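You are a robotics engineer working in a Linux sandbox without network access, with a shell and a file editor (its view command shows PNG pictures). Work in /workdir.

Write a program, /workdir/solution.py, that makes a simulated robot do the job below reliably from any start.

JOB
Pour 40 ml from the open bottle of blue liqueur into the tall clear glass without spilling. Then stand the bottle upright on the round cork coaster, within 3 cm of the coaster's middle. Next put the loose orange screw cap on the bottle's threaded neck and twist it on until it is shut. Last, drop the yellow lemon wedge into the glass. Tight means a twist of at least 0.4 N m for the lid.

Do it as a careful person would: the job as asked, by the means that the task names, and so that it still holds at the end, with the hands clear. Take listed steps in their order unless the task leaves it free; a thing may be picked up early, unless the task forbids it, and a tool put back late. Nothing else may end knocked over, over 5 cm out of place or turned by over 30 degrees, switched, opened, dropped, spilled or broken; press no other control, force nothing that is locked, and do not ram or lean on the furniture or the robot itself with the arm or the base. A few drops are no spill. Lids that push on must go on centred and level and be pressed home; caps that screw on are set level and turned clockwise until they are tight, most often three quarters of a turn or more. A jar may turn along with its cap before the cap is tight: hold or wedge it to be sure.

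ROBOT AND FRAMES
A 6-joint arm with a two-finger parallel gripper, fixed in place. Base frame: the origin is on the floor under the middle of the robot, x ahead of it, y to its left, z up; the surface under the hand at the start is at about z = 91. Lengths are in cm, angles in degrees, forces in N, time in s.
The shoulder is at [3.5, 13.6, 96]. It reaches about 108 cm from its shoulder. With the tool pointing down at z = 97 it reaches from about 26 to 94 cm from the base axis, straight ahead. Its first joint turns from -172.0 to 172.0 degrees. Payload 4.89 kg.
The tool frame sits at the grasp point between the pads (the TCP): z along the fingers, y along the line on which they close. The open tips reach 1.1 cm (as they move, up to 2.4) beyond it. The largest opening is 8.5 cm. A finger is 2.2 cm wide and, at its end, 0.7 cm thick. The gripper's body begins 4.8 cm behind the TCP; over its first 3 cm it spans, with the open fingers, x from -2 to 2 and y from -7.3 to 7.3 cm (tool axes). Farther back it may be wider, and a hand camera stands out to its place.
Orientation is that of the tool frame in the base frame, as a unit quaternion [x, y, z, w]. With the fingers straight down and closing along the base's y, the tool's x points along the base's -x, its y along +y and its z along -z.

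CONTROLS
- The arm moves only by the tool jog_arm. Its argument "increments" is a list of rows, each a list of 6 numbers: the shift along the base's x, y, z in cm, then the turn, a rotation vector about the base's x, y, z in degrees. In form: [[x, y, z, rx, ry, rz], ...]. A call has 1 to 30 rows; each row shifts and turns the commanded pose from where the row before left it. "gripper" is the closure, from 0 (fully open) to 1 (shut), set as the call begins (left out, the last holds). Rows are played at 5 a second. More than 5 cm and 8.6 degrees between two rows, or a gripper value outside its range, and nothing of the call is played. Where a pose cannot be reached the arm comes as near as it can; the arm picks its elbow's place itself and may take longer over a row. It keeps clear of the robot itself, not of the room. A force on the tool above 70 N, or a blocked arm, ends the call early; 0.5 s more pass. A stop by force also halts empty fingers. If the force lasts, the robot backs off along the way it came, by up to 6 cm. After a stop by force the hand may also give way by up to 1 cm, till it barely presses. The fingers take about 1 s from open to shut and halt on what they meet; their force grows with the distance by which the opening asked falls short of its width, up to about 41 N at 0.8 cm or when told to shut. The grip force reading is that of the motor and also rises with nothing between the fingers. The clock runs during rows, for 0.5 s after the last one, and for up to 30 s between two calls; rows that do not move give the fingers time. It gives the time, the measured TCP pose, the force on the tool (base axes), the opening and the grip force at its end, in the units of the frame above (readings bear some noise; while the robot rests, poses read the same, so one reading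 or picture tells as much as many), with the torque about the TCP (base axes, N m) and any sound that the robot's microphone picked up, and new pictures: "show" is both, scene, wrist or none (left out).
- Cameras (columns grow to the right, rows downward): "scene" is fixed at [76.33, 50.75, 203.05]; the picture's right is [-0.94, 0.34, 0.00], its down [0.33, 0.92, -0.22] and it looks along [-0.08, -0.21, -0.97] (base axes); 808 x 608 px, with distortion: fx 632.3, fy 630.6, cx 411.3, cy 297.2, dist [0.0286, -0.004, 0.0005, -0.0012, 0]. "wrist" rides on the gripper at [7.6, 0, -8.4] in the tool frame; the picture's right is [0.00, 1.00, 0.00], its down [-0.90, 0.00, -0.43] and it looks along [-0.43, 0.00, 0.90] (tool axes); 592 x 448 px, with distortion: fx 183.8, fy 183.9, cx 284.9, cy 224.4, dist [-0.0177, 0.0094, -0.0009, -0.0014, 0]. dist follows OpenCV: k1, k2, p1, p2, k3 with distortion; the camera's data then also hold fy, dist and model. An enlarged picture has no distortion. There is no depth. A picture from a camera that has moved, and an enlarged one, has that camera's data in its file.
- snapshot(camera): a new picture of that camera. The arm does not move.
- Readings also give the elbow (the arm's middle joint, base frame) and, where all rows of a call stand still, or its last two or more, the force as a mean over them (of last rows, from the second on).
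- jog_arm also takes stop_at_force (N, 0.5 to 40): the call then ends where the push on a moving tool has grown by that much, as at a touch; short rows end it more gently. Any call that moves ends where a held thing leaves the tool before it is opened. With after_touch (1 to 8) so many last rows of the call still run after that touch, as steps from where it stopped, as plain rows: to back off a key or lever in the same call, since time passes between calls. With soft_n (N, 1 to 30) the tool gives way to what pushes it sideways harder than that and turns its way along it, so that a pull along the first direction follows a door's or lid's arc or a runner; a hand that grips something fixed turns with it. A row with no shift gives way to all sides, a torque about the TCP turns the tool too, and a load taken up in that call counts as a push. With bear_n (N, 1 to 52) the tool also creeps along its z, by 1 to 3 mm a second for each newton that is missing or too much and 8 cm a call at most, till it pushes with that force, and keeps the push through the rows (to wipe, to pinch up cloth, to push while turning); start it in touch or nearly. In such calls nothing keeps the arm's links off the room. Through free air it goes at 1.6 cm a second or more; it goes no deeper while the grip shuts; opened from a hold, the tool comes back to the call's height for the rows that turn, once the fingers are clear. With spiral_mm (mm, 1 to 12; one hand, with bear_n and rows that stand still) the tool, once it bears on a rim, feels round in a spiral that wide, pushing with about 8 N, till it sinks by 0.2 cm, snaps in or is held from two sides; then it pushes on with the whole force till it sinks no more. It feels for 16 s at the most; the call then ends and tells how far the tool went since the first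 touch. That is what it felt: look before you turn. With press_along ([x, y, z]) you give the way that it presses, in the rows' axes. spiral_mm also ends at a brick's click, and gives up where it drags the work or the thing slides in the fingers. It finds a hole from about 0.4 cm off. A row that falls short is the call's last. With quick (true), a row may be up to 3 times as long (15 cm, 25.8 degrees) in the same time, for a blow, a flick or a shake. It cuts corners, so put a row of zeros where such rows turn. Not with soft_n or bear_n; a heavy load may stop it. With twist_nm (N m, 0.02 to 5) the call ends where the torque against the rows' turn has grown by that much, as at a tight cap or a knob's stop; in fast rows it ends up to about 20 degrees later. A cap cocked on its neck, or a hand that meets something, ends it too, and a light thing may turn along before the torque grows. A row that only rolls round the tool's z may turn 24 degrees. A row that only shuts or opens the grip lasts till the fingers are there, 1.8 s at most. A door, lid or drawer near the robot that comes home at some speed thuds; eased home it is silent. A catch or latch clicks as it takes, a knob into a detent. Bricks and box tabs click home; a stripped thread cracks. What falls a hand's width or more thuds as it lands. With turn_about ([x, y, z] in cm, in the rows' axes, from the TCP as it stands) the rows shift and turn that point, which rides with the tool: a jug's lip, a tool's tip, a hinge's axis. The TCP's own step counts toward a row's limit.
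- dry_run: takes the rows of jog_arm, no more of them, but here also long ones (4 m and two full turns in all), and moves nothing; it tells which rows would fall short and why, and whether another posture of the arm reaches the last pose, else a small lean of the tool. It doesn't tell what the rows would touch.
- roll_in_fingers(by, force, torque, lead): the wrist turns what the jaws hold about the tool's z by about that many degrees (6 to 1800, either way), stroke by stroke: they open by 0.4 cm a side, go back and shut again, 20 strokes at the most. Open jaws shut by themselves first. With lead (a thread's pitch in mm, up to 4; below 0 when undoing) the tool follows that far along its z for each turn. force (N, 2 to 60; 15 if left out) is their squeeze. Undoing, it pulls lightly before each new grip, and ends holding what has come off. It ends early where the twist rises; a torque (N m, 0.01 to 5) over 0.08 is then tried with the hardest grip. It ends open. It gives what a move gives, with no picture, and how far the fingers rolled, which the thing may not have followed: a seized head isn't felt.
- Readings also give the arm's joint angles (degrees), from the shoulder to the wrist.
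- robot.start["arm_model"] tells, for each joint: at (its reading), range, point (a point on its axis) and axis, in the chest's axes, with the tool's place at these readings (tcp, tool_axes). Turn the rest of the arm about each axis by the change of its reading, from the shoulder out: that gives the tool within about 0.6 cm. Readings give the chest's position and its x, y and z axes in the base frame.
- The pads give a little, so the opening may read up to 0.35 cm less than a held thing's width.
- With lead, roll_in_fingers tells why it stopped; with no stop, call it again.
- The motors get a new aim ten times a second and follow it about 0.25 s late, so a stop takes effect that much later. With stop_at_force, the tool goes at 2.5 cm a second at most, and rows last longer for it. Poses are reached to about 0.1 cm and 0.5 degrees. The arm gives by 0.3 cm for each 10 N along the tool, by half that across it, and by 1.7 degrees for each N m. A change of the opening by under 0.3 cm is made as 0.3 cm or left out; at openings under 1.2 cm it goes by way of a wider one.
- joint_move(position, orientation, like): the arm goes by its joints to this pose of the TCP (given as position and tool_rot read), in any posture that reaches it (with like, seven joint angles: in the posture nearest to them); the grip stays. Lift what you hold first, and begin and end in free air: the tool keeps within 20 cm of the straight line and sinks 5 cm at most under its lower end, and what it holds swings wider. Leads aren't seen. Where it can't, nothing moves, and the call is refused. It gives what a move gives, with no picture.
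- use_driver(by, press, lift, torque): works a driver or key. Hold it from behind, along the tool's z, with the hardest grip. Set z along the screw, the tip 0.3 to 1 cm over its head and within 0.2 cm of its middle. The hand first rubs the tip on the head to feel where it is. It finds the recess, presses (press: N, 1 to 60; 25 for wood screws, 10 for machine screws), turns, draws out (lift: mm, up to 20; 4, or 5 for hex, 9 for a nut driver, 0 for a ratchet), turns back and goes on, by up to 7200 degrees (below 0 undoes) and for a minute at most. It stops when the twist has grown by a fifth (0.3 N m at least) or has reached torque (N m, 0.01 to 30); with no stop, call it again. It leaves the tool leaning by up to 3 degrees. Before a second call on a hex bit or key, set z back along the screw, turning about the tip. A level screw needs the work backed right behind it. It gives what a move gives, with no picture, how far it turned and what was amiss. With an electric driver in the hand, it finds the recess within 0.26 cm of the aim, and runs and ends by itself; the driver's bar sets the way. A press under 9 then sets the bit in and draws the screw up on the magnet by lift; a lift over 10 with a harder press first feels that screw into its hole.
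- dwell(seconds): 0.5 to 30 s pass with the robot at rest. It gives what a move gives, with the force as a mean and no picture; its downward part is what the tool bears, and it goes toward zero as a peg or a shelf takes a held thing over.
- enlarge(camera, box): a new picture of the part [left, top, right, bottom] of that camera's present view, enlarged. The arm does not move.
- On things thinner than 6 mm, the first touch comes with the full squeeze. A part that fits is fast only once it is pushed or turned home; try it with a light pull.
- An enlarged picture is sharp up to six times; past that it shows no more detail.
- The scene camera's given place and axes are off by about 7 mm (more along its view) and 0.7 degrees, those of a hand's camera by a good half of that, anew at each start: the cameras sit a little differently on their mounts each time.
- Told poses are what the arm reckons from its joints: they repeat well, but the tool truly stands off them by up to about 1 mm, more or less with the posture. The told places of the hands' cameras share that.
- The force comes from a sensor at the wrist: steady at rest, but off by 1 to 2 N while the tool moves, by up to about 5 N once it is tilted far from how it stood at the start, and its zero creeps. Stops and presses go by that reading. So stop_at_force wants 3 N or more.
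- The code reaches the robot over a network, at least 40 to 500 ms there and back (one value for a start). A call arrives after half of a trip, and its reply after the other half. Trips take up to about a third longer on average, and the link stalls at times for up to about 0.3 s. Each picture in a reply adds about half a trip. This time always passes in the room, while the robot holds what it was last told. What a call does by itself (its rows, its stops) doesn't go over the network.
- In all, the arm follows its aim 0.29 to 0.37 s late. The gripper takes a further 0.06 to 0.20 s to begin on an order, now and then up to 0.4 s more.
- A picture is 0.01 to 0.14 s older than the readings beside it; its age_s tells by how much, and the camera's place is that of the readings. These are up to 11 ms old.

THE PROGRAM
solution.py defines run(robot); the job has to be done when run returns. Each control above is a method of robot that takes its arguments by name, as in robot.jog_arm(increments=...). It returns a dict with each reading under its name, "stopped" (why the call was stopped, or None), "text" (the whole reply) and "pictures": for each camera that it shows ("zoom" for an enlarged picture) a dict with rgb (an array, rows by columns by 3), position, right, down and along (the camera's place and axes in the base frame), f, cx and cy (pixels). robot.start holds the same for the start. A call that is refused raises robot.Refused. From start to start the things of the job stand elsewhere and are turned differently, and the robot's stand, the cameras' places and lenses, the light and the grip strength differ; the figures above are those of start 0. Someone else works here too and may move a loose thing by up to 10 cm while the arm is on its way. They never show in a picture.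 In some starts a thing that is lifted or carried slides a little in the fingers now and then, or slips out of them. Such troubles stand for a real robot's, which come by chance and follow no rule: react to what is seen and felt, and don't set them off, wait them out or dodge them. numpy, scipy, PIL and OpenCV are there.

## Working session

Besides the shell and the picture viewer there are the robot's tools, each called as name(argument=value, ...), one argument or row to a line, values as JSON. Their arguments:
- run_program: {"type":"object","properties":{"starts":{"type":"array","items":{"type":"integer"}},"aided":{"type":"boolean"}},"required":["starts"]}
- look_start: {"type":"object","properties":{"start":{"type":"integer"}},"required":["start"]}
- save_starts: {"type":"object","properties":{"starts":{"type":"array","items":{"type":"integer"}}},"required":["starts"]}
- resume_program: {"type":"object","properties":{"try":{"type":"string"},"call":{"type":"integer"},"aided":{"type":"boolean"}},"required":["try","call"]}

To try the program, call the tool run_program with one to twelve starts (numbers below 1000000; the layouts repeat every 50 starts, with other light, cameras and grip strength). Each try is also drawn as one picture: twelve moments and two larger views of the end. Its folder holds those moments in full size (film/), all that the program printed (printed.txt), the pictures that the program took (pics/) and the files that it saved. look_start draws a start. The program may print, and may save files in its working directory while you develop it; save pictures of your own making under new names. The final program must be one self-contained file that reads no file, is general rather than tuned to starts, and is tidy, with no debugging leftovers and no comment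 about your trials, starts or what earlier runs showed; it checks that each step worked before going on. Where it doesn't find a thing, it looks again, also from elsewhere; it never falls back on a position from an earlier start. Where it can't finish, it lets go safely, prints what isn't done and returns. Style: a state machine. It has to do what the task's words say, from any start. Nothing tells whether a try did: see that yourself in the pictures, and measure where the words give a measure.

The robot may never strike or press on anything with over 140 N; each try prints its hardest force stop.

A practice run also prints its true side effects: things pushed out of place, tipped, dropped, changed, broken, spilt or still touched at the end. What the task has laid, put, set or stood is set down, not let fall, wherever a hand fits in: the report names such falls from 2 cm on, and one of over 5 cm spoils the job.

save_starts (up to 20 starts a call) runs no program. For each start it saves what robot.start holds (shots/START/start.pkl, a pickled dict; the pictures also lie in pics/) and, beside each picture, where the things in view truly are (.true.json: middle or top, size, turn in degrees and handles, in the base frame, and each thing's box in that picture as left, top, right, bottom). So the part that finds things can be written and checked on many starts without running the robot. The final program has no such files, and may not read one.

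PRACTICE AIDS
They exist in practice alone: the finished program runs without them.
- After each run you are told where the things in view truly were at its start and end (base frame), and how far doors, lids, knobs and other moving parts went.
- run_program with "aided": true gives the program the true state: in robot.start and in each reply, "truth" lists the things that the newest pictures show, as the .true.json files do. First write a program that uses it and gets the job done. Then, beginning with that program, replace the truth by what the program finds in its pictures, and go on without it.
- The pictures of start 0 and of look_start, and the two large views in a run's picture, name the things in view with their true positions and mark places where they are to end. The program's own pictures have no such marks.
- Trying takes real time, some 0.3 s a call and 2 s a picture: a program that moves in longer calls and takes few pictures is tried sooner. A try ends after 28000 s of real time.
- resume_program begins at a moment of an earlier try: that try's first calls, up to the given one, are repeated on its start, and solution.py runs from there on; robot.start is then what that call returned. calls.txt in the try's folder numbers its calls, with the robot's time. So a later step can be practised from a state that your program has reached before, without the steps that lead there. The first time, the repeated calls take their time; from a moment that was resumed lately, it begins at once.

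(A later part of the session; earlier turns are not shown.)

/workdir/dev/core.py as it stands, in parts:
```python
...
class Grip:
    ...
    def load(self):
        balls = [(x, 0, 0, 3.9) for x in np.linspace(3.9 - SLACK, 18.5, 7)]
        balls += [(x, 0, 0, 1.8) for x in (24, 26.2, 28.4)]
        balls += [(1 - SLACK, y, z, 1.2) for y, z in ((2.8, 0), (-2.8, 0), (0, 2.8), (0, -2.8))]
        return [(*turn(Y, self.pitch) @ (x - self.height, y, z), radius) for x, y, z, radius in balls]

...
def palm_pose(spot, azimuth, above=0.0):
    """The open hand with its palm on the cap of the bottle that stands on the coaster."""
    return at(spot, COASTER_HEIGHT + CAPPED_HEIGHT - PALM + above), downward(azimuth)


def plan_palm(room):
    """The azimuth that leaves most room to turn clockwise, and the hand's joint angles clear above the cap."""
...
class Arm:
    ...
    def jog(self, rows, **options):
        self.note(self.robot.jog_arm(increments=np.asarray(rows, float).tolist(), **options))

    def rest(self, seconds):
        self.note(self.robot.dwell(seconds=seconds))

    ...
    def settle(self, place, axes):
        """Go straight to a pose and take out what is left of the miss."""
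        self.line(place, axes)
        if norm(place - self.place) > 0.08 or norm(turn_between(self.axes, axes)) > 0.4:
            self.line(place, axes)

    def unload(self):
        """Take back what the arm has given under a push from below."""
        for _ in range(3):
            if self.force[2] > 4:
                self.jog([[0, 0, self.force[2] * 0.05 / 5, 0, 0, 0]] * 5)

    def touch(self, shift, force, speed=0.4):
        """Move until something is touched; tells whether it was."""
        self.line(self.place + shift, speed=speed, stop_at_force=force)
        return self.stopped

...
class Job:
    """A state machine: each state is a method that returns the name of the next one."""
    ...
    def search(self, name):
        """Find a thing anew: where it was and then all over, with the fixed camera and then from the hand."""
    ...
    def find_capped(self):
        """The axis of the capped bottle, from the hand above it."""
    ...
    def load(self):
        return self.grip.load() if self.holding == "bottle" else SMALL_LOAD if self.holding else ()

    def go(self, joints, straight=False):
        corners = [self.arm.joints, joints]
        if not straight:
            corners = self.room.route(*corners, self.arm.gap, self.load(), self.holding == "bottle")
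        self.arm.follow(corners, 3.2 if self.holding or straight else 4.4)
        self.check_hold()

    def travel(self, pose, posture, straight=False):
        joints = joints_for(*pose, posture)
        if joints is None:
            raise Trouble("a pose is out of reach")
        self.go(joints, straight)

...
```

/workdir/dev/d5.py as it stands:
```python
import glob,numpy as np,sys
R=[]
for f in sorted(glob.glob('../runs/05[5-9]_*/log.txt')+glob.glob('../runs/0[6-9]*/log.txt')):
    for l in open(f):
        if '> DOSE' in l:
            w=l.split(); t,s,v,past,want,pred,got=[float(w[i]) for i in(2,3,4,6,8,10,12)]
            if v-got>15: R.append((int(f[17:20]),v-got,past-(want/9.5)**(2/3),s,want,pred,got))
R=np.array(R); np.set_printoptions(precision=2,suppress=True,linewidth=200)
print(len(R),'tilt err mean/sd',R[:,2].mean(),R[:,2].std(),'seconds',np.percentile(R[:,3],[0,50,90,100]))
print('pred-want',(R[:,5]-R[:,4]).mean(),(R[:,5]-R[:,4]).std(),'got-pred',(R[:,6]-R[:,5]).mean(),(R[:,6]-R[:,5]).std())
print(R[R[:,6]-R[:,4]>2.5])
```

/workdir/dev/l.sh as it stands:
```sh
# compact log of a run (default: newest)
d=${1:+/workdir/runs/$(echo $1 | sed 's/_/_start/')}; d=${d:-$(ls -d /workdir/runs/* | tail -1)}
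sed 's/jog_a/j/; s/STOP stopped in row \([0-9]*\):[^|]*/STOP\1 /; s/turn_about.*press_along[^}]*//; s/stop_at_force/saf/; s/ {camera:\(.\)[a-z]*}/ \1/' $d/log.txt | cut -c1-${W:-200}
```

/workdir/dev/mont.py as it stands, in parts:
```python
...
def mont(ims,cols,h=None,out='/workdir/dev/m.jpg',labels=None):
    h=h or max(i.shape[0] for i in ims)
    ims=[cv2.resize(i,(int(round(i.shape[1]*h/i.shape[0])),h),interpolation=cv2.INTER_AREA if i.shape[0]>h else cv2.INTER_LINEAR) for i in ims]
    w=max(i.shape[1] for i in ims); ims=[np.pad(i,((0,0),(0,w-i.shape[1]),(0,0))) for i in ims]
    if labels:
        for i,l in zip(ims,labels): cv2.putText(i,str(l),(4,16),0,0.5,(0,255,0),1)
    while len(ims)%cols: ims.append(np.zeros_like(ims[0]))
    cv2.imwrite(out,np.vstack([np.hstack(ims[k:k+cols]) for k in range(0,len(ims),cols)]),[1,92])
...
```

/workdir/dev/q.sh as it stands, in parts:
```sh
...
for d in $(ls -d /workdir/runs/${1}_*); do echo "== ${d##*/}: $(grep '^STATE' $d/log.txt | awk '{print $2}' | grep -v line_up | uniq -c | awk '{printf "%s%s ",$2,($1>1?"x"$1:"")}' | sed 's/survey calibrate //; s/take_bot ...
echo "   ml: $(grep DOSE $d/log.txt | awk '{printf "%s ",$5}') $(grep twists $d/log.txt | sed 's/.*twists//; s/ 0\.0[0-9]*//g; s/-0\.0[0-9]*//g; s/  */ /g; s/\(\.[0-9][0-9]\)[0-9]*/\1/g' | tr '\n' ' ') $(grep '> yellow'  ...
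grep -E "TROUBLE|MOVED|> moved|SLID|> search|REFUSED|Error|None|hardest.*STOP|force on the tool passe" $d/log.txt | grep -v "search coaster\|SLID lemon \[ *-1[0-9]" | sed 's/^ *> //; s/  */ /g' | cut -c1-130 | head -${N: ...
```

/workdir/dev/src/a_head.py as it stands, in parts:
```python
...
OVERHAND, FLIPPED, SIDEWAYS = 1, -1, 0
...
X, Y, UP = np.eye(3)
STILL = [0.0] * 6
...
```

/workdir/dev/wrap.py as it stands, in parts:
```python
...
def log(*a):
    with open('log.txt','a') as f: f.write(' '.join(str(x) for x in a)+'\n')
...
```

run_program(
  starts=[200,201,202,203,204,205,206,207,208,209,210,211],
  aided=false,
)

```text
start 200: the program ran to its end; ended at 311 s after 138 calls; force stops 0; side effects: none; picture: runs/061_start200/film.png
truly, at the start (base frame, cm): blue curacao bottle middle [72.6, 54.7, 105.9], turned 104.0 degrees; tall glass middle [84.8, 40.5, 98.5], turned -53.0 degrees; coaster middle [70.2, 26.2, 91.3], turned -139.0 degrees; lemon wedge middle [102.6, -4.5, 91.9], turned 110.0 degrees
truly, at the end (base frame, cm): blue curacao bottle middle [69.3, 26.2, 106.5], turned 33.0 degrees; tall glass middle [84.8, 40.5, 98.5], turned -53.0 degrees; coaster middle [70.1, 26.1, 91.3], turned -147.0 degrees; lemon wedge middle [84.8, 40.9, 93.3], turned 60.0 degrees; lid middle [69.3, 26.2, 120.5], turned -75.0 degrees
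truly, parts that move: top bar sink unit drawer slides from 0 (shut) to 475 (open) mm: 0 at the start, 0 to 0 on the way, 0 at the end; second bar sink unit drawer slides from 0 (shut) to 475 (open) mm: 0 at the start, 0 to 0 on the way, 0 at the end
The glass holds 39.7 ml.
The cap is tight at 0.47 N m.
All done.

start 201: the program ran to its end; ended at 332 s after 148 calls; force stops 0; side effects: none; picture: runs/061_start201/film.png
truly, at the start (base frame, cm): blue curacao bottle middle [53.3, 46.3, 105.9], turned -65.0 degrees; tall glass middle [69.2, 2.6, 98.5], turned -24.0 degrees; coaster middle [68.8, 21.0, 91.3], turned 4.0 degrees; lemon wedge middle [72.4, -16.9, 91.9], turned -38.0 degrees
truly, at the end (base frame, cm): blue curacao bottle middle [68.8, 21.1, 106.5], turned -138.0 degrees; tall glass middle [69.2, 2.6, 98.5], turned -24.0 degrees; coaster middle [68.8, 21.0, 91.3], turned -3.0 degrees; lemon wedge middle [68.7, 2.8, 93.1], turned -21.0 degrees; lid middle [68.8, 21.1, 120.5], turned 36.0 degrees
truly, parts that move: top bar sink unit drawer slides from 0 (shut) to 475 (open) mm: 0 at the start, 0 to 0 on the way, 0 at the end; second bar sink unit drawer slides from 0 (shut) to 475 (open) mm: 0 at the start, 0 to 0 on the way, 0 at the end
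The glass holds 38.9 ml.
The cap is tight at 0.52 N m.
All done.

start 202: the program ran to its end; ended at 272 s after 137 calls; force stops 0; side effects: none; picture: runs/061_start202/film.png
truly, at the start (base frame, cm): blue curacao bottle middle [65.1, 57.6, 105.9], turned -161.0 degrees; tall glass middle [86.8, -2.9, 98.5], turned 151.0 degrees; coaster middle [58.6, 33.6, 91.3], turned 8.0 degrees; lemon wedge middle [58.6, -2.0, 91.9], turned -143.0 degrees
truly, at the end (base frame, cm): blue curacao bottle middle [58.0, 33.4, 106.5], turned 141.0 degrees; tall glass middle [86.8, -2.9, 98.5], turned 151.0 degrees; coaster middle [58.6, 33.6, 91.3], turned 2.0 degrees; lime wedge middle [66.8, -20.2, 91.9], turned 180.0 degrees
truly, parts that move: top bar sink unit drawer slides from 0 (shut) to 475 (open) mm: 0 at the start, 0 to 0 on the way, 0 at the end; second bar sink unit drawer slides from 0 (shut) to 475 (open) mm: 0 at the start, 0 to 0 on the way, 0 at the end
The glass holds 38.9 ml.
The cap is tight at 0.48 N m.
All done.

start 203: the program ran to its end; ended at 301 s after 139 calls; force stops 0; side effects: none; picture: runs/061_start203/film.png
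truly, at the start (base frame, cm): blue curacao bottle middle [51.4, 47.9, 105.9], turned 116.0 degrees; tall glass middle [74.0, 28.1, 98.5], turned 41.0 degrees; coaster middle [59.0, 27.4, 91.3], turned 139.0 degrees; lemon wedge middle [75.2, 6.8, 91.9], turned 52.0 degrees
truly, at the end (base frame, cm): blue curacao bottle middle [58.9, 27.7, 106.5], turned 40.0 degrees; tall glass middle [74.0, 28.1, 98.5], turned 41.0 degrees; coaster middle [58.9, 27.5, 91.3], turned 135.0 degrees; lemon wedge middle [74.7, 27.6, 93.2], turned 171.0 degrees; lid middle [58.9, 27.7, 120.5], turned 75.0 degrees
truly, parts that move: top bar sink unit drawer slides from 0 (shut) to 475 (open) mm: 0 at the start, 0 to 0 on the way, 0 at the end; second bar sink unit drawer slides from 0 (shut) to 475 (open) mm: 0 at the start, 0 to 0 on the way, 0 at the end
The glass holds 39.2 ml.
The cap is tight at 0.46 N m.
All done.

start 204: the program ran to its end; ended at 298 s after 139 calls; force stops 0; side effects: none; picture: runs/061_start204/film.png
truly, at the start (base frame, cm): blue curacao bottle middle [47.6, 31.2, 105.9], turned 5.0 degrees; tall glass middle [91.5, 37.2, 98.5], turned 91.0 degrees; coaster middle [65.0, 44.1, 91.3], turned -9.0 degrees; lemon wedge middle [68.3, 30.2, 91.9], turned 37.0 degrees
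truly, at the end (base frame, cm): blue curacao bottle middle [64.9, 44.3, 106.5], turned 16.0 degrees; tall glass middle [91.5, 37.2, 98.5], turned 91.0 degrees; coaster middle [64.9, 44.1, 91.3], turned -13.0 degrees; lid middle [64.9, 44.3, 120.5], turned -10.0 degrees; lime wedge middle [97.9, 12.9, 91.9], turned -135.0 degrees
truly, parts that move: top bar sink unit drawer slides from 0 (shut) to 475 (open) mm: 0 at the start, 0 to 0 on the way, 0 at the end; second bar sink unit drawer slides from 0 (shut) to 475 (open) mm: 0 at the start, 0 to 0 on the way, 0 at the end
The glass holds 38.1 ml.
The cap is tight at 0.47 N m.
All done.

start 205: the program ran to its end; ended at 268 s after 129 calls; force stops 0; side effects: none; picture: runs/061_start205/film.png
truly, at the start (base frame, cm): blue curacao bottle middle [41.8, 77.6, 105.9], turned 167.0 degrees; tall glass middle [45.0, 32.1, 98.5], turned 127.0 degrees; coaster middle [44.3, 57.9, 91.3], turned -19.0 degrees; lemon wedge middle [68.1, 36.5, 91.9], turned -91.0 degrees
truly, at the end (base frame, cm): blue curacao bottle middle [44.0, 57.7, 106.5], turned 137.0 degrees; tall glass middle [45.0, 32.1, 98.5], turned 127.0 degrees; coaster middle [44.3, 57.9, 91.3], turned -23.0 degrees; lemon wedge middle [45.9, 32.5, 93.3], turned 18.0 degrees
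truly, parts that move: top bar sink unit drawer slides from 0 (shut) to 475 (open) mm: 0 at the start, 0 to 0 on the way, 0 at the end; second bar sink unit drawer slides from 0 (shut) to 475 (open) mm: 0 at the start, 0 to 0 on the way, 0 at the end
The glass holds 40.9 ml.
The cap is tight at 0.48 N m.
All done.

start 206: the program ran to its end; ended at 295 s after 131 calls; force stops 0; side effects: none; picture: runs/061_start206/film.png
truly, at the start (base frame, cm): blue curacao bottle middle [38.5, 51.3, 105.9], turned -42.0 degrees; tall glass middle [70.1, 29.0, 98.5], turned 133.0 degrees; coaster middle [54.8, 35.9, 91.3], turned -30.0 degrees; lemon wedge middle [81.5, 12.2, 91.9], turned 0.0 degrees
truly, at the end (base frame, cm): blue curacao bottle middle [54.8, 35.7, 106.5], turned -88.0 degrees; tall glass middle [70.1, 29.0, 98.5], turned 133.0 degrees; coaster middle [54.8, 35.8, 91.3], turned -35.0 degrees; lid middle [54.8, 35.7, 120.5], turned 86.0 degrees
truly, parts that move: top bar sink unit drawer slides from 0 (shut) to 475 (open) mm: 0 at the start, 0 to 0 on the way, 0 at the end; second bar sink unit drawer slides from 0 (shut) to 475 (open) mm: 0 at the start, 0 to 0 on the way, 0 at the end
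The glass holds 39.5 ml.
The cap is tight at 0.59 N m.
All done.

start 207: the program ran to its end; ended at 344 s after 154 calls; force stops 0; side effects: none; picture: runs/061_start207/film.png
truly, at the start (base frame, cm): blue curacao bottle middle [57.2, 16.9, 105.9], turned -141.0 degrees; tall glass middle [103.3, 22.7, 98.5], turned -70.0 degrees; coaster middle [78.1, 13.0, 91.3], turned 168.0 degrees; lemon wedge middle [96.0, 17.4, 91.9], turned -26.0 degrees
truly, at the end (base frame, cm): blue curacao bottle middle [77.9, 13.0, 106.5], turned -139.0 degrees; tall glass middle [103.3, 22.7, 98.5], turned -70.0 degrees; coaster middle [78.0, 13.1, 91.3], turned 163.0 degrees
truly, parts that move: top bar sink unit drawer slides from 0 (shut) to 475 (open) mm: 0 at the start, 0 to 0 on the way, 0 at the end
The glass holds 39.1 ml.
The cap is tight at 0.54 N m.
All done.

start 208: the program ran to its end; ended at 279 s after 136 calls; force stops 0; side effects: none; picture: runs/061_start208/film.png
truly, at the start (base frame, cm): blue curacao bottle middle [41.3, 25.6, 105.9], turned 113.0 degrees; tall glass middle [85.1, 23.5, 98.5], turned -174.0 degrees; coaster middle [57.7, 35.4, 91.3], turned 51.0 degrees; lemon wedge middle [94.5, 0.1, 91.9], turned -12.0 degrees
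truly, at the end (base frame, cm): blue curacao bottle middle [57.0, 35.8, 106.5], turned -2.0 degrees; tall glass middle [85.1, 23.5, 98.5], turned -174.0 degrees; coaster middle [57.6, 35.4, 91.3], turned 48.0 degrees; lid middle [57.0, 35.8, 120.5], turned 80.0 degrees
truly, parts that move: top bar sink unit drawer slides from 0 (shut) to 475 (open) mm: 0 at the start, 0 to 0 on the way, 0 at the end; second bar sink unit drawer slides from 0 (shut) to 475 (open) mm: 0 at the start, 0 to 0 on the way, 0 at the end
The glass holds 39.5 ml.
The cap is tight at 0.50 N m.
All done.

start 209: the program ran to its end; ended at 262 s after 135 calls; force stops 0; side effects: none; picture: runs/061_start209/film.png
truly, at the start (base frame, cm): blue curacao bottle middle [37.9, 44.7, 105.9], turned 5.0 degrees; tall glass middle [92.1, 36.3, 98.5], turned 116.0 degrees; coaster middle [75.2, 25.0, 91.3], turned 129.0 degrees; lemon wedge middle [92.0, 12.6, 91.9], turned -7.0 degrees
truly, at the end (base frame, cm): blue curacao bottle middle [75.2, 25.3, 106.5], turned -9.0 degrees; tall glass middle [92.1, 36.3, 98.5], turned 116.0 degrees; coaster middle [75.1, 25.0, 91.3], turned 126.0 degrees; lemon wedge middle [92.8, 36.3, 93.1], turned 1.0 degrees; lid middle [75.2, 25.3, 120.5], turned -34.0 degrees
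truly, parts that move: top bar sink unit drawer slides from 0 (shut) to 475 (open) mm: 0 at the start, 0 to 0 on the way, 0 at the end; second bar sink unit drawer slides from 0 (shut) to 475 (open) mm: 0 at the start, 0 to 0 on the way, 0 at the end
The glass holds 40.5 ml.
The cap is tight at 0.49 N m.
drop_lemon: the arm was held up
All done.

start 210: the program ran to its end; ended at 262 s after 127 calls; force stops 0; side effects: none; picture: runs/061_start210/film.png
truly, at the start (base frame, cm): blue curacao bottle middle [42.3, 40.6, 105.9], turned -154.0 degrees; tall glass middle [88.2, 12.8, 98.5], turned -51.0 degrees; coaster middle [67.4, 35.9, 91.3], turned -126.0 degrees; lemon wedge middle [85.4, 25.5, 91.9], turned 66.0 degrees
truly, at the end (base frame, cm): blue curacao bottle middle [67.4, 35.8, 106.5], turned -161.0 degrees; tall glass middle [88.2, 12.8, 98.5], turned -51.0 degrees; coaster middle [67.3, 35.8, 91.3], turned -129.0 degrees; lemon wedge middle [87.4, 12.0, 93.4], turned 75.0 degrees; lid middle [67.4, 35.8, 120.5], turned 109.0 degrees
truly, parts that move: top bar sink unit drawer slides from 0 (shut) to 475 (open) mm: 0 at the start, 0 to 0 on the way, 0 at the end; second bar sink unit drawer slides from 0 (shut) to 475 (open) mm: 0 at the start, 0 to 0 on the way, 0 at the end
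The glass holds 38.3 ml.
The cap is tight at 0.48 N m.
All done.

start 211: the program ran to its end; ended at 354 s after 146 calls; force stops 0; side effects: none; picture: runs/061_start211/film.png
truly, at the start (base frame, cm): blue curacao bottle middle [57.8, 48.0, 105.9], turned -88.0 degrees; tall glass middle [74.0, 32.3, 98.5], turned -110.0 degrees; coaster middle [46.2, 27.7, 91.3], turned 71.0 degrees; lemon wedge middle [65.8, 7.7, 91.9], turned 131.0 degrees
truly, at the end (base frame, cm): blue curacao bottle middle [52.2, 30.2, 106.5], turned -172.0 degrees; tall glass middle [74.0, 32.3, 98.5], turned -110.0 degrees; coaster middle [52.2, 30.5, 91.3], turned 66.0 degrees; lemon wedge middle [72.9, 32.0, 93.5], turned 158.0 degrees; lid middle [52.2, 30.2, 120.5], turned 6.0 degrees; lime wedge middle [89.1, 3.9, 91.9], turned -135.0 degrees
truly, parts that move: top bar sink unit drawer slides from 0 (shut) to 475 (open) mm: 0 at the start, 0 to 0 on the way, 0 at the end; second bar sink unit drawer slides from 0 (shut) to 475 (open) mm: 0 at the start, 0 to 0 on the way, 0 at the end
The glass holds 40.5 ml.
The cap is tight at 0.51 N m.
All done.
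```

```bash
cd /workdir/runs; ls 061_start209 061_start209/film | head -40; ls 061_start209/pics | tail -6; tail -32 061_start209/calls.txt | cut -c1-200
```

```text
061_start209:
calls.txt
film
film.png
pics
printed.txt
solution.py

061_start209/film:
00_0s.png
01_24s.png
02_35s.png
03_50s.png
04_73s.png
05_89s.png
06_115s.png
07_128s.png
08_167s.png
09_203s.png
10_229s.png
11_262s.png
152_zoom.json
152_zoom.png
161_zoom.json
161_zoom.png
166_zoom.json
166_zoom.png
104 208.8 s enlarge
105 210.4 s jog_arm
106 213.8 s jog_arm
107 215.7 s jog_arm
108 218.2 s jog_arm
109 222.1 s jog_arm
110 223.1 s dwell
111 225.0 s jog_arm
112 228.2 s jog_arm
113 228.3 s enlarge
114 228.4 s enlarge
115 228.5 s enlarge
116 228.6 s enlarge
117 228.7 s enlarge
118 228.8 s enlarge
119 228.9 s snapshot
120 229.1 s snapshot
121 230.7 s jog_arm
122 234.5 s jog_arm
123 234.5 s enlarge
124 236.0 s jog_arm
125 239.1 s jog_arm
126 240.9 s jog_arm
127 243.4 s jog_arm
128 248.8 s jog_arm
129 253.9 s jog_arm
130 256.0 s jog_arm
131 256.0 s enlarge
132 257.7 s jog_arm
133 259.4 s jog_arm
134 262.0 s jog_arm
135 262.1 s enlarge
```

View /workdir/runs/061_start209/film.png

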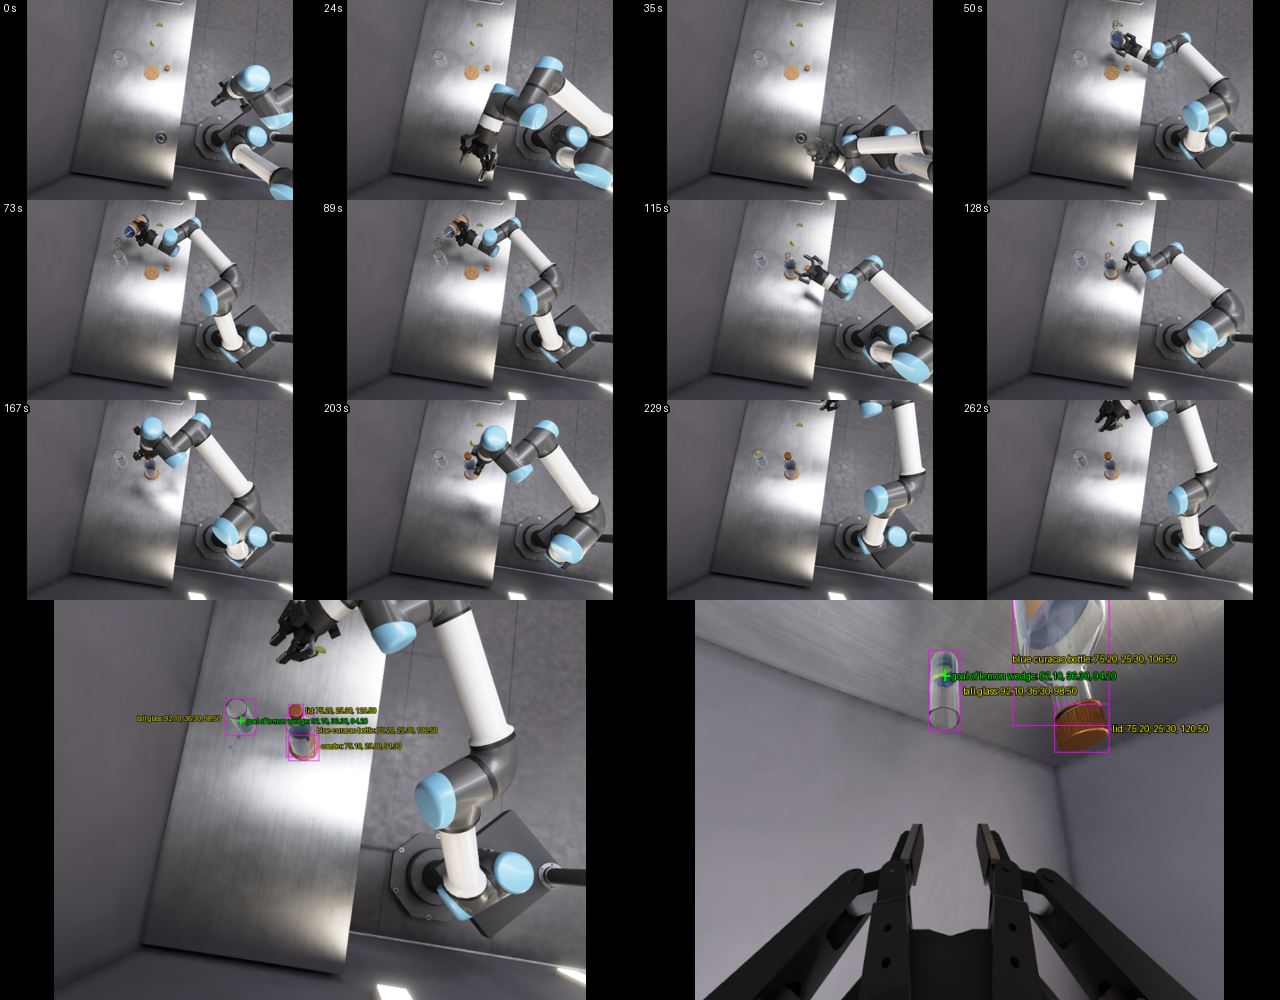

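```bash
cd /workdir/dev; cat mont.py; cat > endp.py <<'EOF'
import sys,glob,cv2; from mont import mont
ims=[];lab=[]
for d in sorted(glob.glob('/workdir/runs/%s_*'%sys.argv[1])):
    f=sorted(glob.glob(d+'/pics/*_zoom.png'))[-1]; im=cv2.imread(f); h,w=im.shape[:2]; ims.append(im[h//8:-h//8,w//5:-w//5].copy()); lab.append(d[-3:])
for f in sys.argv[2:]: ims.append(cv2.imread('/workdir/runs/'+f)); lab.append(f[-14:])
mont(ims,6,230,labels=lab)
EOF
ls ../runs/061_start209/pics | grep png | tail -12 | tr '\n' ' '; python endp.py 061
```

```text
import sys,cv2,numpy as np
def mont(ims,cols,h=None,out='/workdir/dev/m.jpg',labels=None):
    h=h or max(i.shape[0] for i in ims)
    ims=[cv2.resize(i,(int(round(i.shape[1]*h/i.shape[0])),h),interpolation=cv2.INTER_AREA if i.shape[0]>h else cv2.INTER_LINEAR) for i in ims]
    w=max(i.shape[1] for i in ims); ims=[np.pad(i,((0,0),(0,w-i.shape[1]),(0,0))) for i in ims]
    if labels:
        for i,l in zip(ims,labels): cv2.putText(i,str(l),(4,16),0,0.5,(0,255,0),1)
    while len(ims)%cols: ims.append(np.zeros_like(ims[0]))
    cv2.imwrite(out,np.vstack([np.hstack(ims[k:k+cols]) for k in range(0,len(ims),cols)]),[1,92])
if __name__=='__main__':
    mont([cv2.imread(f) for f in sys.argv[3:]],int(sys.argv[1]),int(sys.argv[2]),labels=[f.split('/')[-1][:-4] for f in sys.argv[3:]])
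131_zoom.png 142_zoom.png 143_zoom.png 144_zoom.png 145_zoom.png 146_zoom.png 147_zoom.png 148_scene.png 149_scene.png 152_zoom.png 161_zoom.png 166_zoom.png 
```

View /workdir/dev/m.jpg

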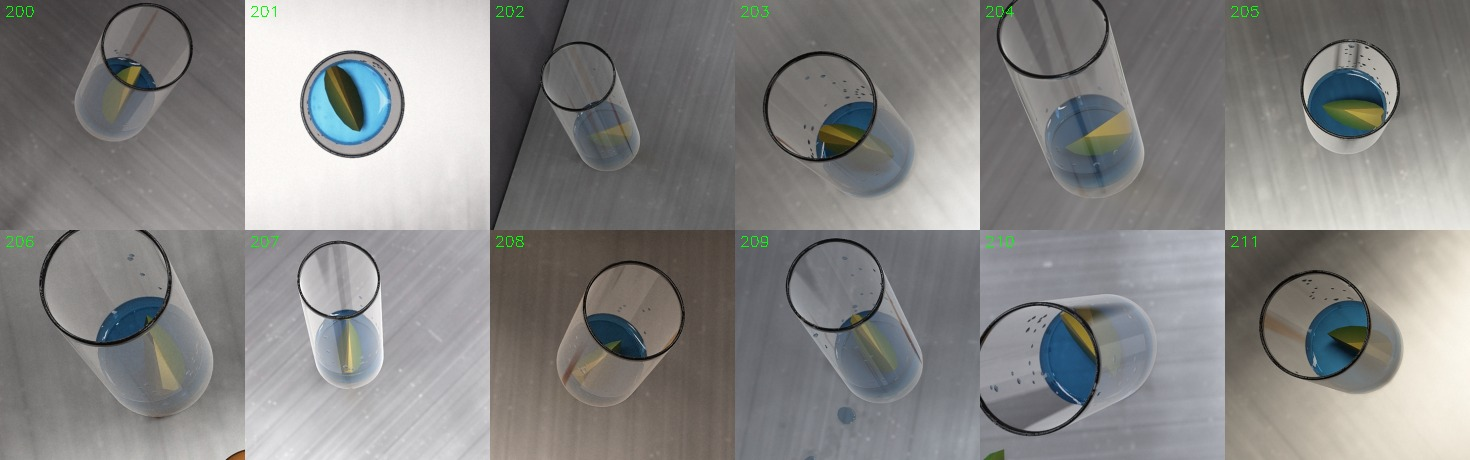

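```bash
cd /workdir/runs/061_start209; ls pics | grep png | tr '\n' ' '; python ../../dev/mont.py 4 300 film/10_229s.png pics/131_zoom.png pics/142_zoom.png pics/143_zoom.png pics/146_zoom.png pics/147_zoom.png pics/148_scene.png pics/152_zoom.png
```

```text
000_scene.png 000_wrist.png 003_zoom.png 005_zoom.png 009_zoom.png 011_zoom.png 014_zoom.png 021_scene.png 022_zoom.png 025_scene.png 028_scene.png 030_wrist.png 033_wrist.png 036_scene.png 040_zoom.png 045_zoom.png 048_zoom.png 053_zoom.png 056_zoom.png 061_zoom.png 064_zoom.png 069_zoom.png 073_zoom.png 080_zoom.png 081_scene.png 087_zoom.png 092_zoom.png 096_zoom.png 097_zoom.png 108_zoom.png 126_zoom.png 128_scene.png 131_zoom.png 142_zoom.png 143_zoom.png 144_zoom.png 145_zoom.png 146_zoom.png 147_zoom.png 148_scene.png 149_scene.png 152_zoom.png 161_zoom.png 166_zoom.png 
```

View /workdir/dev/m.jpg

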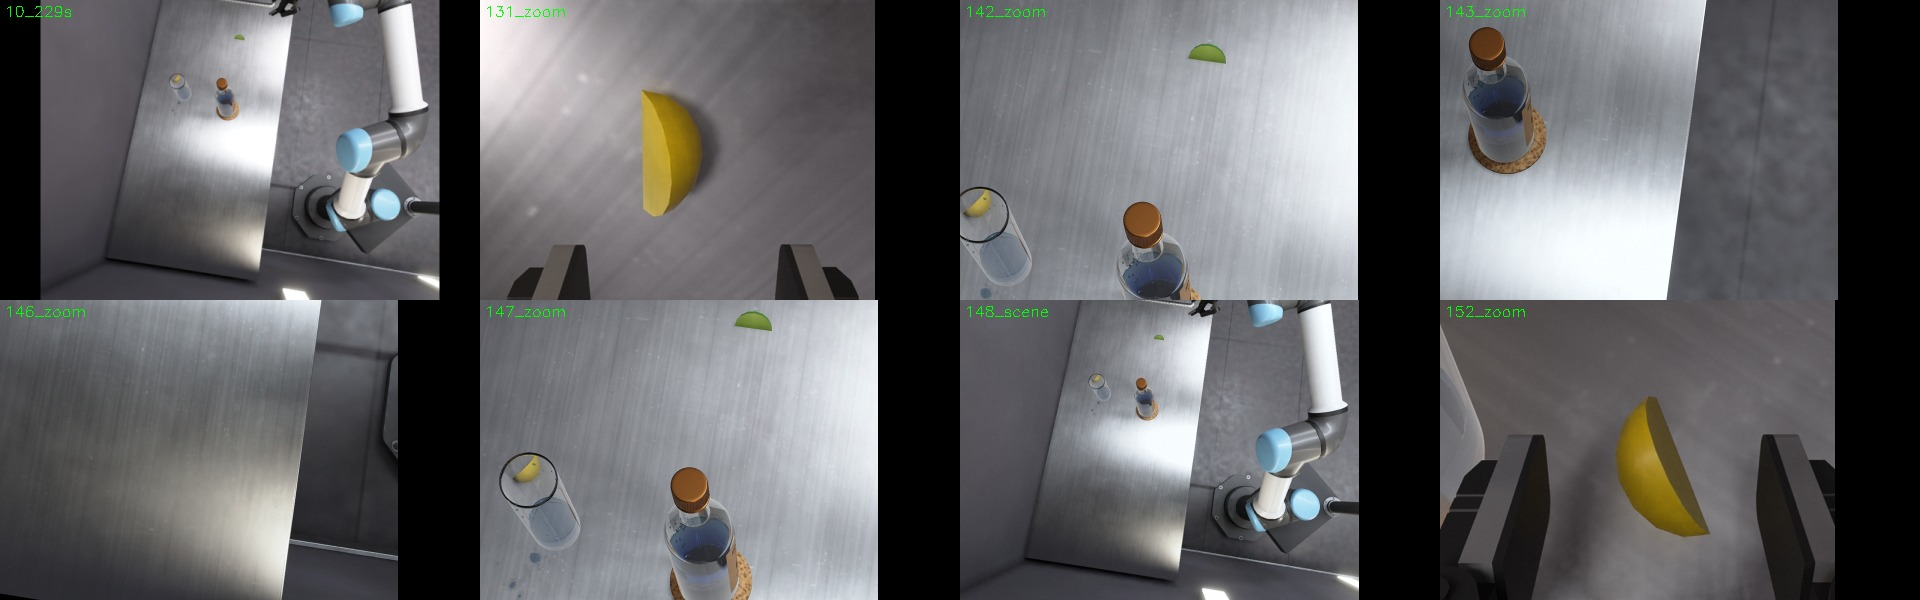

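```bash
cd /workdir/runs/061_start209; python ../../dev/mont.py 4 300 pics/040_zoom.png pics/048_zoom.png pics/056_zoom.png pics/064_zoom.png pics/045_zoom.png pics/053_zoom.png pics/061_zoom.png pics/069_zoom.png; sed -n 28,60p calls.txt | tr '\n' ';'
```

```text
28 49.8 s jog_arm;29 49.8 s snapshot;30 53.6 s jog_arm;31 56.9 s jog_arm;32 57.0 s enlarge;33 59.2 s jog_arm;34 62.3 s jog_arm;35 64.9 s jog_arm;36 65.0 s enlarge;37 67.6 s jog_arm;38 67.6 s enlarge;39 69.9 s jog_arm;40 73.3 s jog_arm;41 75.8 s jog_arm;42 75.9 s enlarge;43 78.5 s jog_arm;44 78.5 s enlarge;45 80.9 s jog_arm;46 83.7 s jog_arm;47 86.2 s jog_arm;48 86.2 s enlarge;49 88.9 s jog_arm;50 89.0 s enlarge;51 91.3 s jog_arm;52 94.2 s jog_arm;53 96.6 s jog_arm;54 96.7 s enlarge;55 100.5 s jog_arm;56 103.6 s jog_arm;57 103.7 s enlarge;58 107.2 s jog_arm;59 109.7 s jog_arm;60 112.2 s jog_arm;
```

View /workdir/dev/m.jpg

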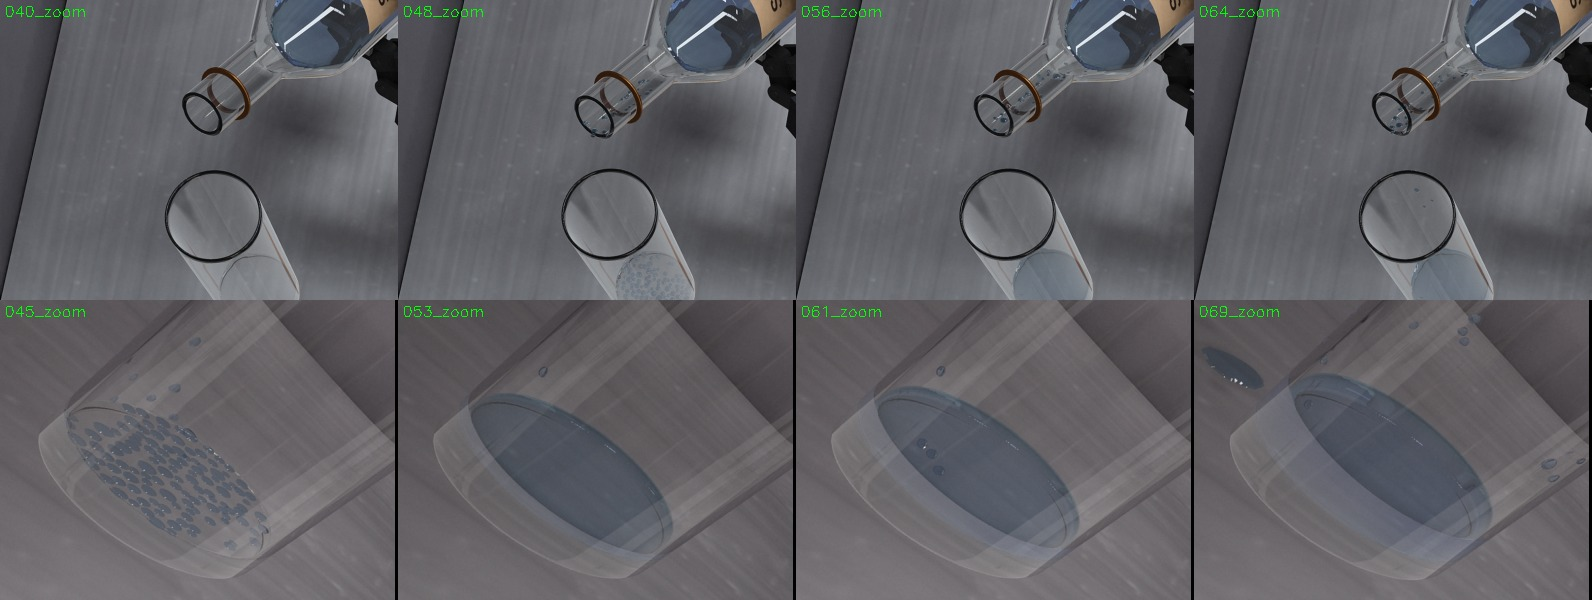

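```bash
cd /workdir/runs; grep -h "> twists" 05[5-9]*/log.txt 060*/log.txt | sed 's/.*twists//; s/ proud.*//; s/  */ /g; s/0\././g' | cut -c1-150; W=200 sh ../dev/l.sh 060_146 | sed -n '/STATE tighten_cap/,/STATE take_lemon/p' | cut -c1-170; python - <<'EOF'
import json
d=json.load(open('/workdir/shots/0/pics/000_scene.true.json'))
for t in (d if isinstance(d,list) else d.get('things',d)): print(t)
EOF
```

```text
 [ . .06 .05 .04 -.01 .52 .47]
 [. .45 .47]
 [. .41 .43 .44 .48]
 [. .02 .04 .03 .05 .05 .26 .36 .41 .54 .48]
 [. .47 .49]
 [. .46 .51]
 [. .46 .48]
 [. .04 .03 .04 .04 .04 .05 .37 .67 .49]
 [. .04 .05 .05 .05 .02 .24 .39 .42 .44 .52]
 [. .5 .46]
 [. .47 .47]
 [. .46 .49]
 [. .48 .44]
 [. .56 .48]
 [. .44 .51]
 [. .49 .43 .46 .44]
 [. .47 .46]
 [. .27 .53 .5 ]
 [. .44 .41 .44 .46]
 [. .04 .04 .04 .02 .34 .49 .56]
 [ . .02 .02 .03 -.02 .03 .31 .38 .43 .61 .39]
 [. .01 .05 .05 .02 .16 .34 .48 .53]
 [. .43 .53 .53]
 [. .47 .5 ]
 [. .47 .5 ]
 [. .52 .5 ]
 [. .46 .42 .49 .49]
 [. .55 .44]
 [. .04 .03 .03 .03 .17 .32 .42 .47 .52]
STATE tighten_cap call 112
  #113 j23 t229.8 p[66.84,25.06,122.92] F[0.1,-1.2,0.6] T[0.17,0.02,0.0] g8.51 
  #114 j23 t235.2 p[66.8,25.19,123.65] F[0.1,-0.7,0.6] T[0.09,0.01,0.01] g8.51 
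  #115 j23 t240.6 p[66.94,25.17,124.49] F[-0.6,-0.7,0.2] T[0.09,-0.08,0.0] g8.51 
  #116 enlar w 
   > capped [66.7  25.07] [66.8, 25.0, 120.5] 0
  #117 j6 t242.7 p[66.68,25.05,117.48] F[-0.1,-0.4,0.8] T[0.07,-0.02,0.01] g8.51 
  #118 j4 t244.2 p[66.69,25.04,117.48] F[-0.4,-0.6,0.9] T[0.08,-0.05,0.02] g8.51 
  #119 j7 {saf:6} t246.2 p[66.69,25.04,116.95] F[0.0,-0.3,2.0] T[0.01,-0.02,0.01] g8.51 STOP7 
  #120 j10 {bear_n:45} t248.9 p[66.68,25.04,116.84] F[0.99,-0.29,35.55] T[-0.07,0.27,0.02] g8.51 
  #121 dwell {seconds:0.5} t250.0 p[66.67,25.04,116.84] F[0.33,-0.48,44.05] T[-0.08,0.29,0.02] g8.51 
  #122 j13 t253.4 p[66.59,24.92,116.83] F[-0.9,-2.2,56.8] T[0.06,0.32,0.48] g8.51  |bottle 66.7,24.8,106.5 y-78 t0 |cap 66.7,24.8,120.5 y26 t0
  #123 j13 t256.7 p[66.52,24.81,116.82] F[-0.5,-1.2,58.3] T[0.02,0.44,0.44] g8.51  |bottle 66.6,24.7,106.5 y-87 t0 |coaster 66.9,25.2,91.3 y-61 t0 |cap 66.6,24.7,120.5 y1
  #124 j13 t260.1 p[66.43,24.85,116.82] F[-2.4,-0.1,61.0] T[0.09,0.36,0.51] g8.51  |bottle 66.5,24.7,106.5 y-99 t0 |cap 66.5,24.7,120.5 y0 t0
  #125 j13 t263.5 p[66.34,24.85,116.81] F[-1.9,0.7,58.1] T[0.09,0.31,0.51] g8.51  |bottle 66.4,24.7,106.5 y-111 t0 |cap 66.4,24.7,120.5 y-12 t0
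   > twists [0.   0.46 0.42 0.49 0.49] proud -0.09000000000000341
  #126 j5 t265.2 p[66.44,24.93,116.92] F[-1.1,-0.7,3.2] T[0.04,-0.06,0.0] g8.51  |coaster 67.0,25.2,91.3 y-64 t0
  #127 j6 t267.2 p[66.91,25.23,124.24] F[-0.4,-0.8,-0.1] T[0.1,-0.05,0.01] g8.51 
  #128 enlar w 
   > capped [66.31 24.83] [66.5, 24.7, 120.5] 0
  #129 j7 t269.5 p[57.02,23.37,131.02] F[0.5,0.1,0.6] T[-0.02,0.08,0.01] g8.51 
STATE take_lemon call 129
{'name': 'blue curacao bottle', 'centre': [72.6, 54.7, 105.9], 'size': [7.4, 7.4, 29.8], 'yaw': 104.0, 'tilt': 0, 'foot_top_z': [91.0, 120.8], 'box': [421, 429, 474, 481]}
{'name': 'tall glass', 'centre': [84.8, 40.5, 98.5], 'size': [6.4, 6.2, 15.0], 'yaw': -53.0, 'tilt': 0, 'foot_top_z': [91.0, 106.0], 'box': [319, 372, 366, 416]}
{'name': 'coaster', 'centre': [70.2, 26.2, 91.3], 'size': [10.0, 10.0, 0.6], 'yaw': -139.0, 'tilt': 0, 'foot_top_z': [91.0, 91.6], 'box': [372, 269, 428, 323]}
{'name': 'lemon wedge', 'centre': [102.6, -4.5, 91.9], 'size': [4.8, 2.1, 1.8], 'yaw': 110.0, 'tilt': 0, 'foot_top_z': [91.0, 92.8], 'box': [169, 196, 188, 217]}
```

```bash
cd /workdir/dev; cat > t9.py <<'EOF'
import glob,re,numpy as np,sys
F=[];T=[]
for f in sorted(sum([glob.glob('/workdir/runs/%s*/log.txt'%p) for p in sys.argv[1:]],[])):
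    st=None;k=0
    for l in open(f):
        if l.startswith('STATE'): st=l.split()[1];k=0
        if st=='tighten_cap' and 'jog_a13' in l:
            m=re.search(r'F\[(.*?)\] T\[(.*?)\]',l); Fv=np.array(m[1].split(','),float)
            if Fv[2]>30: F.append((k,Fv[2],np.linalg.norm(Fv),'STOP' in l)); k+=1
F=np.array(F)
for k in range(5): v=F[F[:,0]==k]; print(k,len(v),v[:,1].mean().round(1),v[:,1].std().round(1),v[:,2].max().round(1),v[:,3].sum())
EOF
python t9.py 055 056 060; cat > ../solution.py <<'EOF'
import sys; sys.path.insert(0,'/workdir/dev')
import wrap, numpy as np
def hook(core,job,P):
    from core import STILL,UP,plan_palm,palm_pose,OVERHAND,norm
    def tighten(self):
        arm=self.arm
        azimuth, above = plan_palm(self.room)
        self.go(above, straight=True)
        spot = self.find_capped()
        self.travel(palm_pose(spot, azimuth, 0.6), OVERHAND, straight=True)
        arm.settle(*palm_pose(spot, azimuth, 0.6))
        zero=arm.torque[2]
        arm.touch(-1.3 * UP, 6); arm.jog([STILL] * 10, bear_n=45); arm.rest(0.5)
        for push,rate in [(60,3)]*2+[(60,1.5)]*4+[(64,1.5)]*4+[(66,1.5)]*3+[(64,5)]*3:
            give = (arm.force - push * UP) * (0.012, 0.012, 0.009)
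            arm.jog([[*give, 0, 0, 0]] * 4 + [[0, 0, 0, 0, 0, -rate]] * (9 if rate<4 else 4))
            a=arm.torque[2]-zero; f=arm.force[2]; s=arm.stopped; b=[]
            for _ in range(2): arm.rest(0.5); b.append(round(arm.torque[2]-zero,2))
            core.dbg('PUSH',push,rate,'F',f,'T %.2f'%a,np.array(b),s,arm.place-palm_pose(spot,0)[0])
        arm.unload()
    core.Job.tighten_cap=tighten
def run(robot): wrap.run(robot,resume=('060_start146',112),hook=hook)
EOF
```

```text
0 29 55.4 1.4 59.1 0.0
1 29 58.5 1.0 60.5 0.0
2 14 59.0 1.5 62.7 0.0
3 12 59.3 1.0 61.3 0.0
4 8 58.5 0.5 59.1 0.0
```

resume_program(
  try="060_start146",
  call=112,
  aided=true,
)

```text
start 146: the program ran to its end; ended at 338 s after 58 calls; force stops 0; side effects: spare blue/cap is still touched; picture: runs/062_start146/film.png
truly, at the start (base frame, cm): blue curacao bottle middle [33.8, 41.6, 105.9], turned 58.0 degrees; tall glass middle [89.9, 9.0, 98.5], turned 86.0 degrees; coaster middle [67.0, 25.2, 91.3], turned -57.0 degrees; lemon wedge middle [68.3, -4.1, 91.9], turned -7.0 degrees
truly, at the end (base frame, cm): blue curacao bottle middle [65.8, 24.7, 106.5], turned 61.0 degrees; tall glass middle [89.9, 9.0, 98.5], turned 86.0 degrees; coaster middle [67.2, 24.9, 91.3], turned -82.0 degrees; lemon wedge middle [68.3, -4.1, 91.9], turned -7.0 degrees; lid middle [65.8, 24.7, 120.5], turned 161.0 degrees; lime wedge middle [93.2, -0.2, 91.9], turned -135.0 degrees
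truly, parts that move: top bar sink unit drawer slides from 0 (shut) to 475 (open) mm: 0 at the start, 0 to 0 on the way, 0 at the end; second bar sink unit drawer slides from 0 (shut) to 475 (open) mm: 0 at the start, 0 to 0 on the way, 0 at the end
Not done: twist the cap tight; drop the lemon wedge into the glass
```

```bash
cd /workdir/dev; cp v1.py ../solution.py; grep -E "PUSH" ../runs/062_start146/log.txt | cut -c6-; grep -o "|bottle[^|]*\||cap[^|]*" ../runs/062_start146/log.txt | awk '{printf "%s%s ",substr($1,2,1),$3}'
```

```text
PUSH 60 3 F 54.2 T 0.52 [0.12 0.03] False [-0.02 -0.03 -0.06]
PUSH 60 3 F 57.9 T 0.52 [0.12 0.03] False [-0.09 -0.12 -0.09]
PUSH 60 1.5 F 60.7 T 0.43 [0.13 0.03] False [-0.23 -0.09 -0.11]
PUSH 60 1.5 F 58.6 T 0.42 [0.09 0.02] False [-0.26 -0.08 -0.11]
PUSH 60 1.5 F 60.4 T 0.48 [0.14 0.04] False [-0.28 -0.02 -0.1 ]
PUSH 60 1.5 F 60.2 T 0.48 [0.13 0.03] False [-0.33  0.01 -0.1 ]
PUSH 64 1.5 F 61.5 T 0.53 [0.16 0.04] False [-0.41 -0.   -0.11]
PUSH 64 1.5 F 64.3 T 0.55 [0.14 0.05] False [-0.47  0.01 -0.09]
PUSH 64 1.5 F 64.5 T 0.53 [0.14 0.04] False [-0.58 -0.02 -0.09]
PUSH 64 1.5 F 64.4 T 0.55 [0.14 0.05] False [-0.6  -0.05 -0.08]
PUSH 66 1.5 F 64.7 T 0.53 [0.16 0.04] False [-0.62 -0.1  -0.12]
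PUSH 66 1.5 F 65.1 T 0.59 [0.15 0.04] False [-0.65 -0.17 -0.1 ]
PUSH 66 1.5 F 67.1 T 0.59 [0.18 0.04] False [-0.69 -0.16 -0.1 ]
PUSH 64 5 F 65.0 T 0.62 [0.17 0.05] False [-0.75 -0.18 -0.11]
PUSH 64 5 F 62.3 T 0.61 [0.17 0.04] False [-0.74 -0.18 -0.11]
PUSH 64 5 F 65.5 T 0.68 [0.16 0.05] False [-0.8  -0.17 -0.11]
by-76 cy26 by-99 cy0 by-112 cy-13 by-125 cy-26 by-137 cy-38 by-150 cy-51 by-163 cy-64 by-175 cy-77 by172 cy-89 by159 cy-102 by147 cy-114 by134 cy-127 by121 cy-140 by102 cy-159 by83 cy-178 by63 cy162 
```

```bash
cd /workdir/dev; python d5.py; cat > d7.py <<'EOF'
import glob,numpy as np
np.set_printoptions(precision=2,suppress=True,linewidth=200)
for f in sorted(glob.glob('../runs/05[56]_*/log.txt')+glob.glob('../runs/060*/log.txt'))[::3]:
    e=[]
    for l in open(f):
        if '> DOSE' in l:
            w=l.split(); t,s,v,past,want,pred,got=[float(w[i]) for i in(2,3,4,6,8,10,12)]; e.append(past-(want/9.5)**(2/3))
    print(f[8:20],np.array(e))
EOF
python d7.py
```

```text
132 tilt err mean/sd -0.07660409457145217 0.1722158847493273 seconds [1.8 3.3 3.7 3.9]
pred-want -0.8257575757575759 1.2132863718093785 got-pred -0.014393939393939436 2.1646657162235403
[[104.    33.5    0.16   2.2    3.7    4.3    6.4 ]
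 [149.    34.7   -0.01   2.7    3.2    2.9    5.9 ]
 [133.    26.7   -0.01   2.5    6.8    5.9   13.5 ]
 [134.    38.2    0.33   1.9    1.7    3.5    4.7 ]
 [143.    35.5    0.26   2.3    2.9    4.7    7.4 ]
 [122.    27.7    0.01   2.7    6.3    6.    11.8 ]
 [141.    37.7   -0.05   3.4    1.9    1.8   13.4 ]
 [147.    36.9    0.34   2.     2.2    4.2    5.1 ]]
055_start104 [ 0.06 -0.18 -0.15  0.16]
055_start117 [ 0.06 -0.13 -0.21 -0.23  0.14  0.16 -0.14]
055_start129 [ 0.06  0.02  0.1   0.    0.07  0.13 -0.02  0.07]
055_start149 [-0.31 -0.39 -0.22 -0.07 -0.08 -0.05 -0.01]
056_start134 [-0.22  0.12 -0.07  0.01 -0.06  0.33]
056_start137 [ 0.11 -0.04  0.02 -0.09 -0.23 -0.08]
056_start140 [-0.05 -0.17  0.16  0.06 -0.03]
056_start143 [ 0.04 -0.21 -0.18 -0.07 -0.18  0.26]
060_start128 [-0.06 -0.27  0.24  0.11 -0.15 -0.18 -0.27 -0.1 ]
060_start144 [-0.05  0.33  0.43 -0.03 -0.05 -0.06]
060_start147 [-0.07  0.23 -0.35 -0.13 -0.22  0.    0.09  0.34]
```

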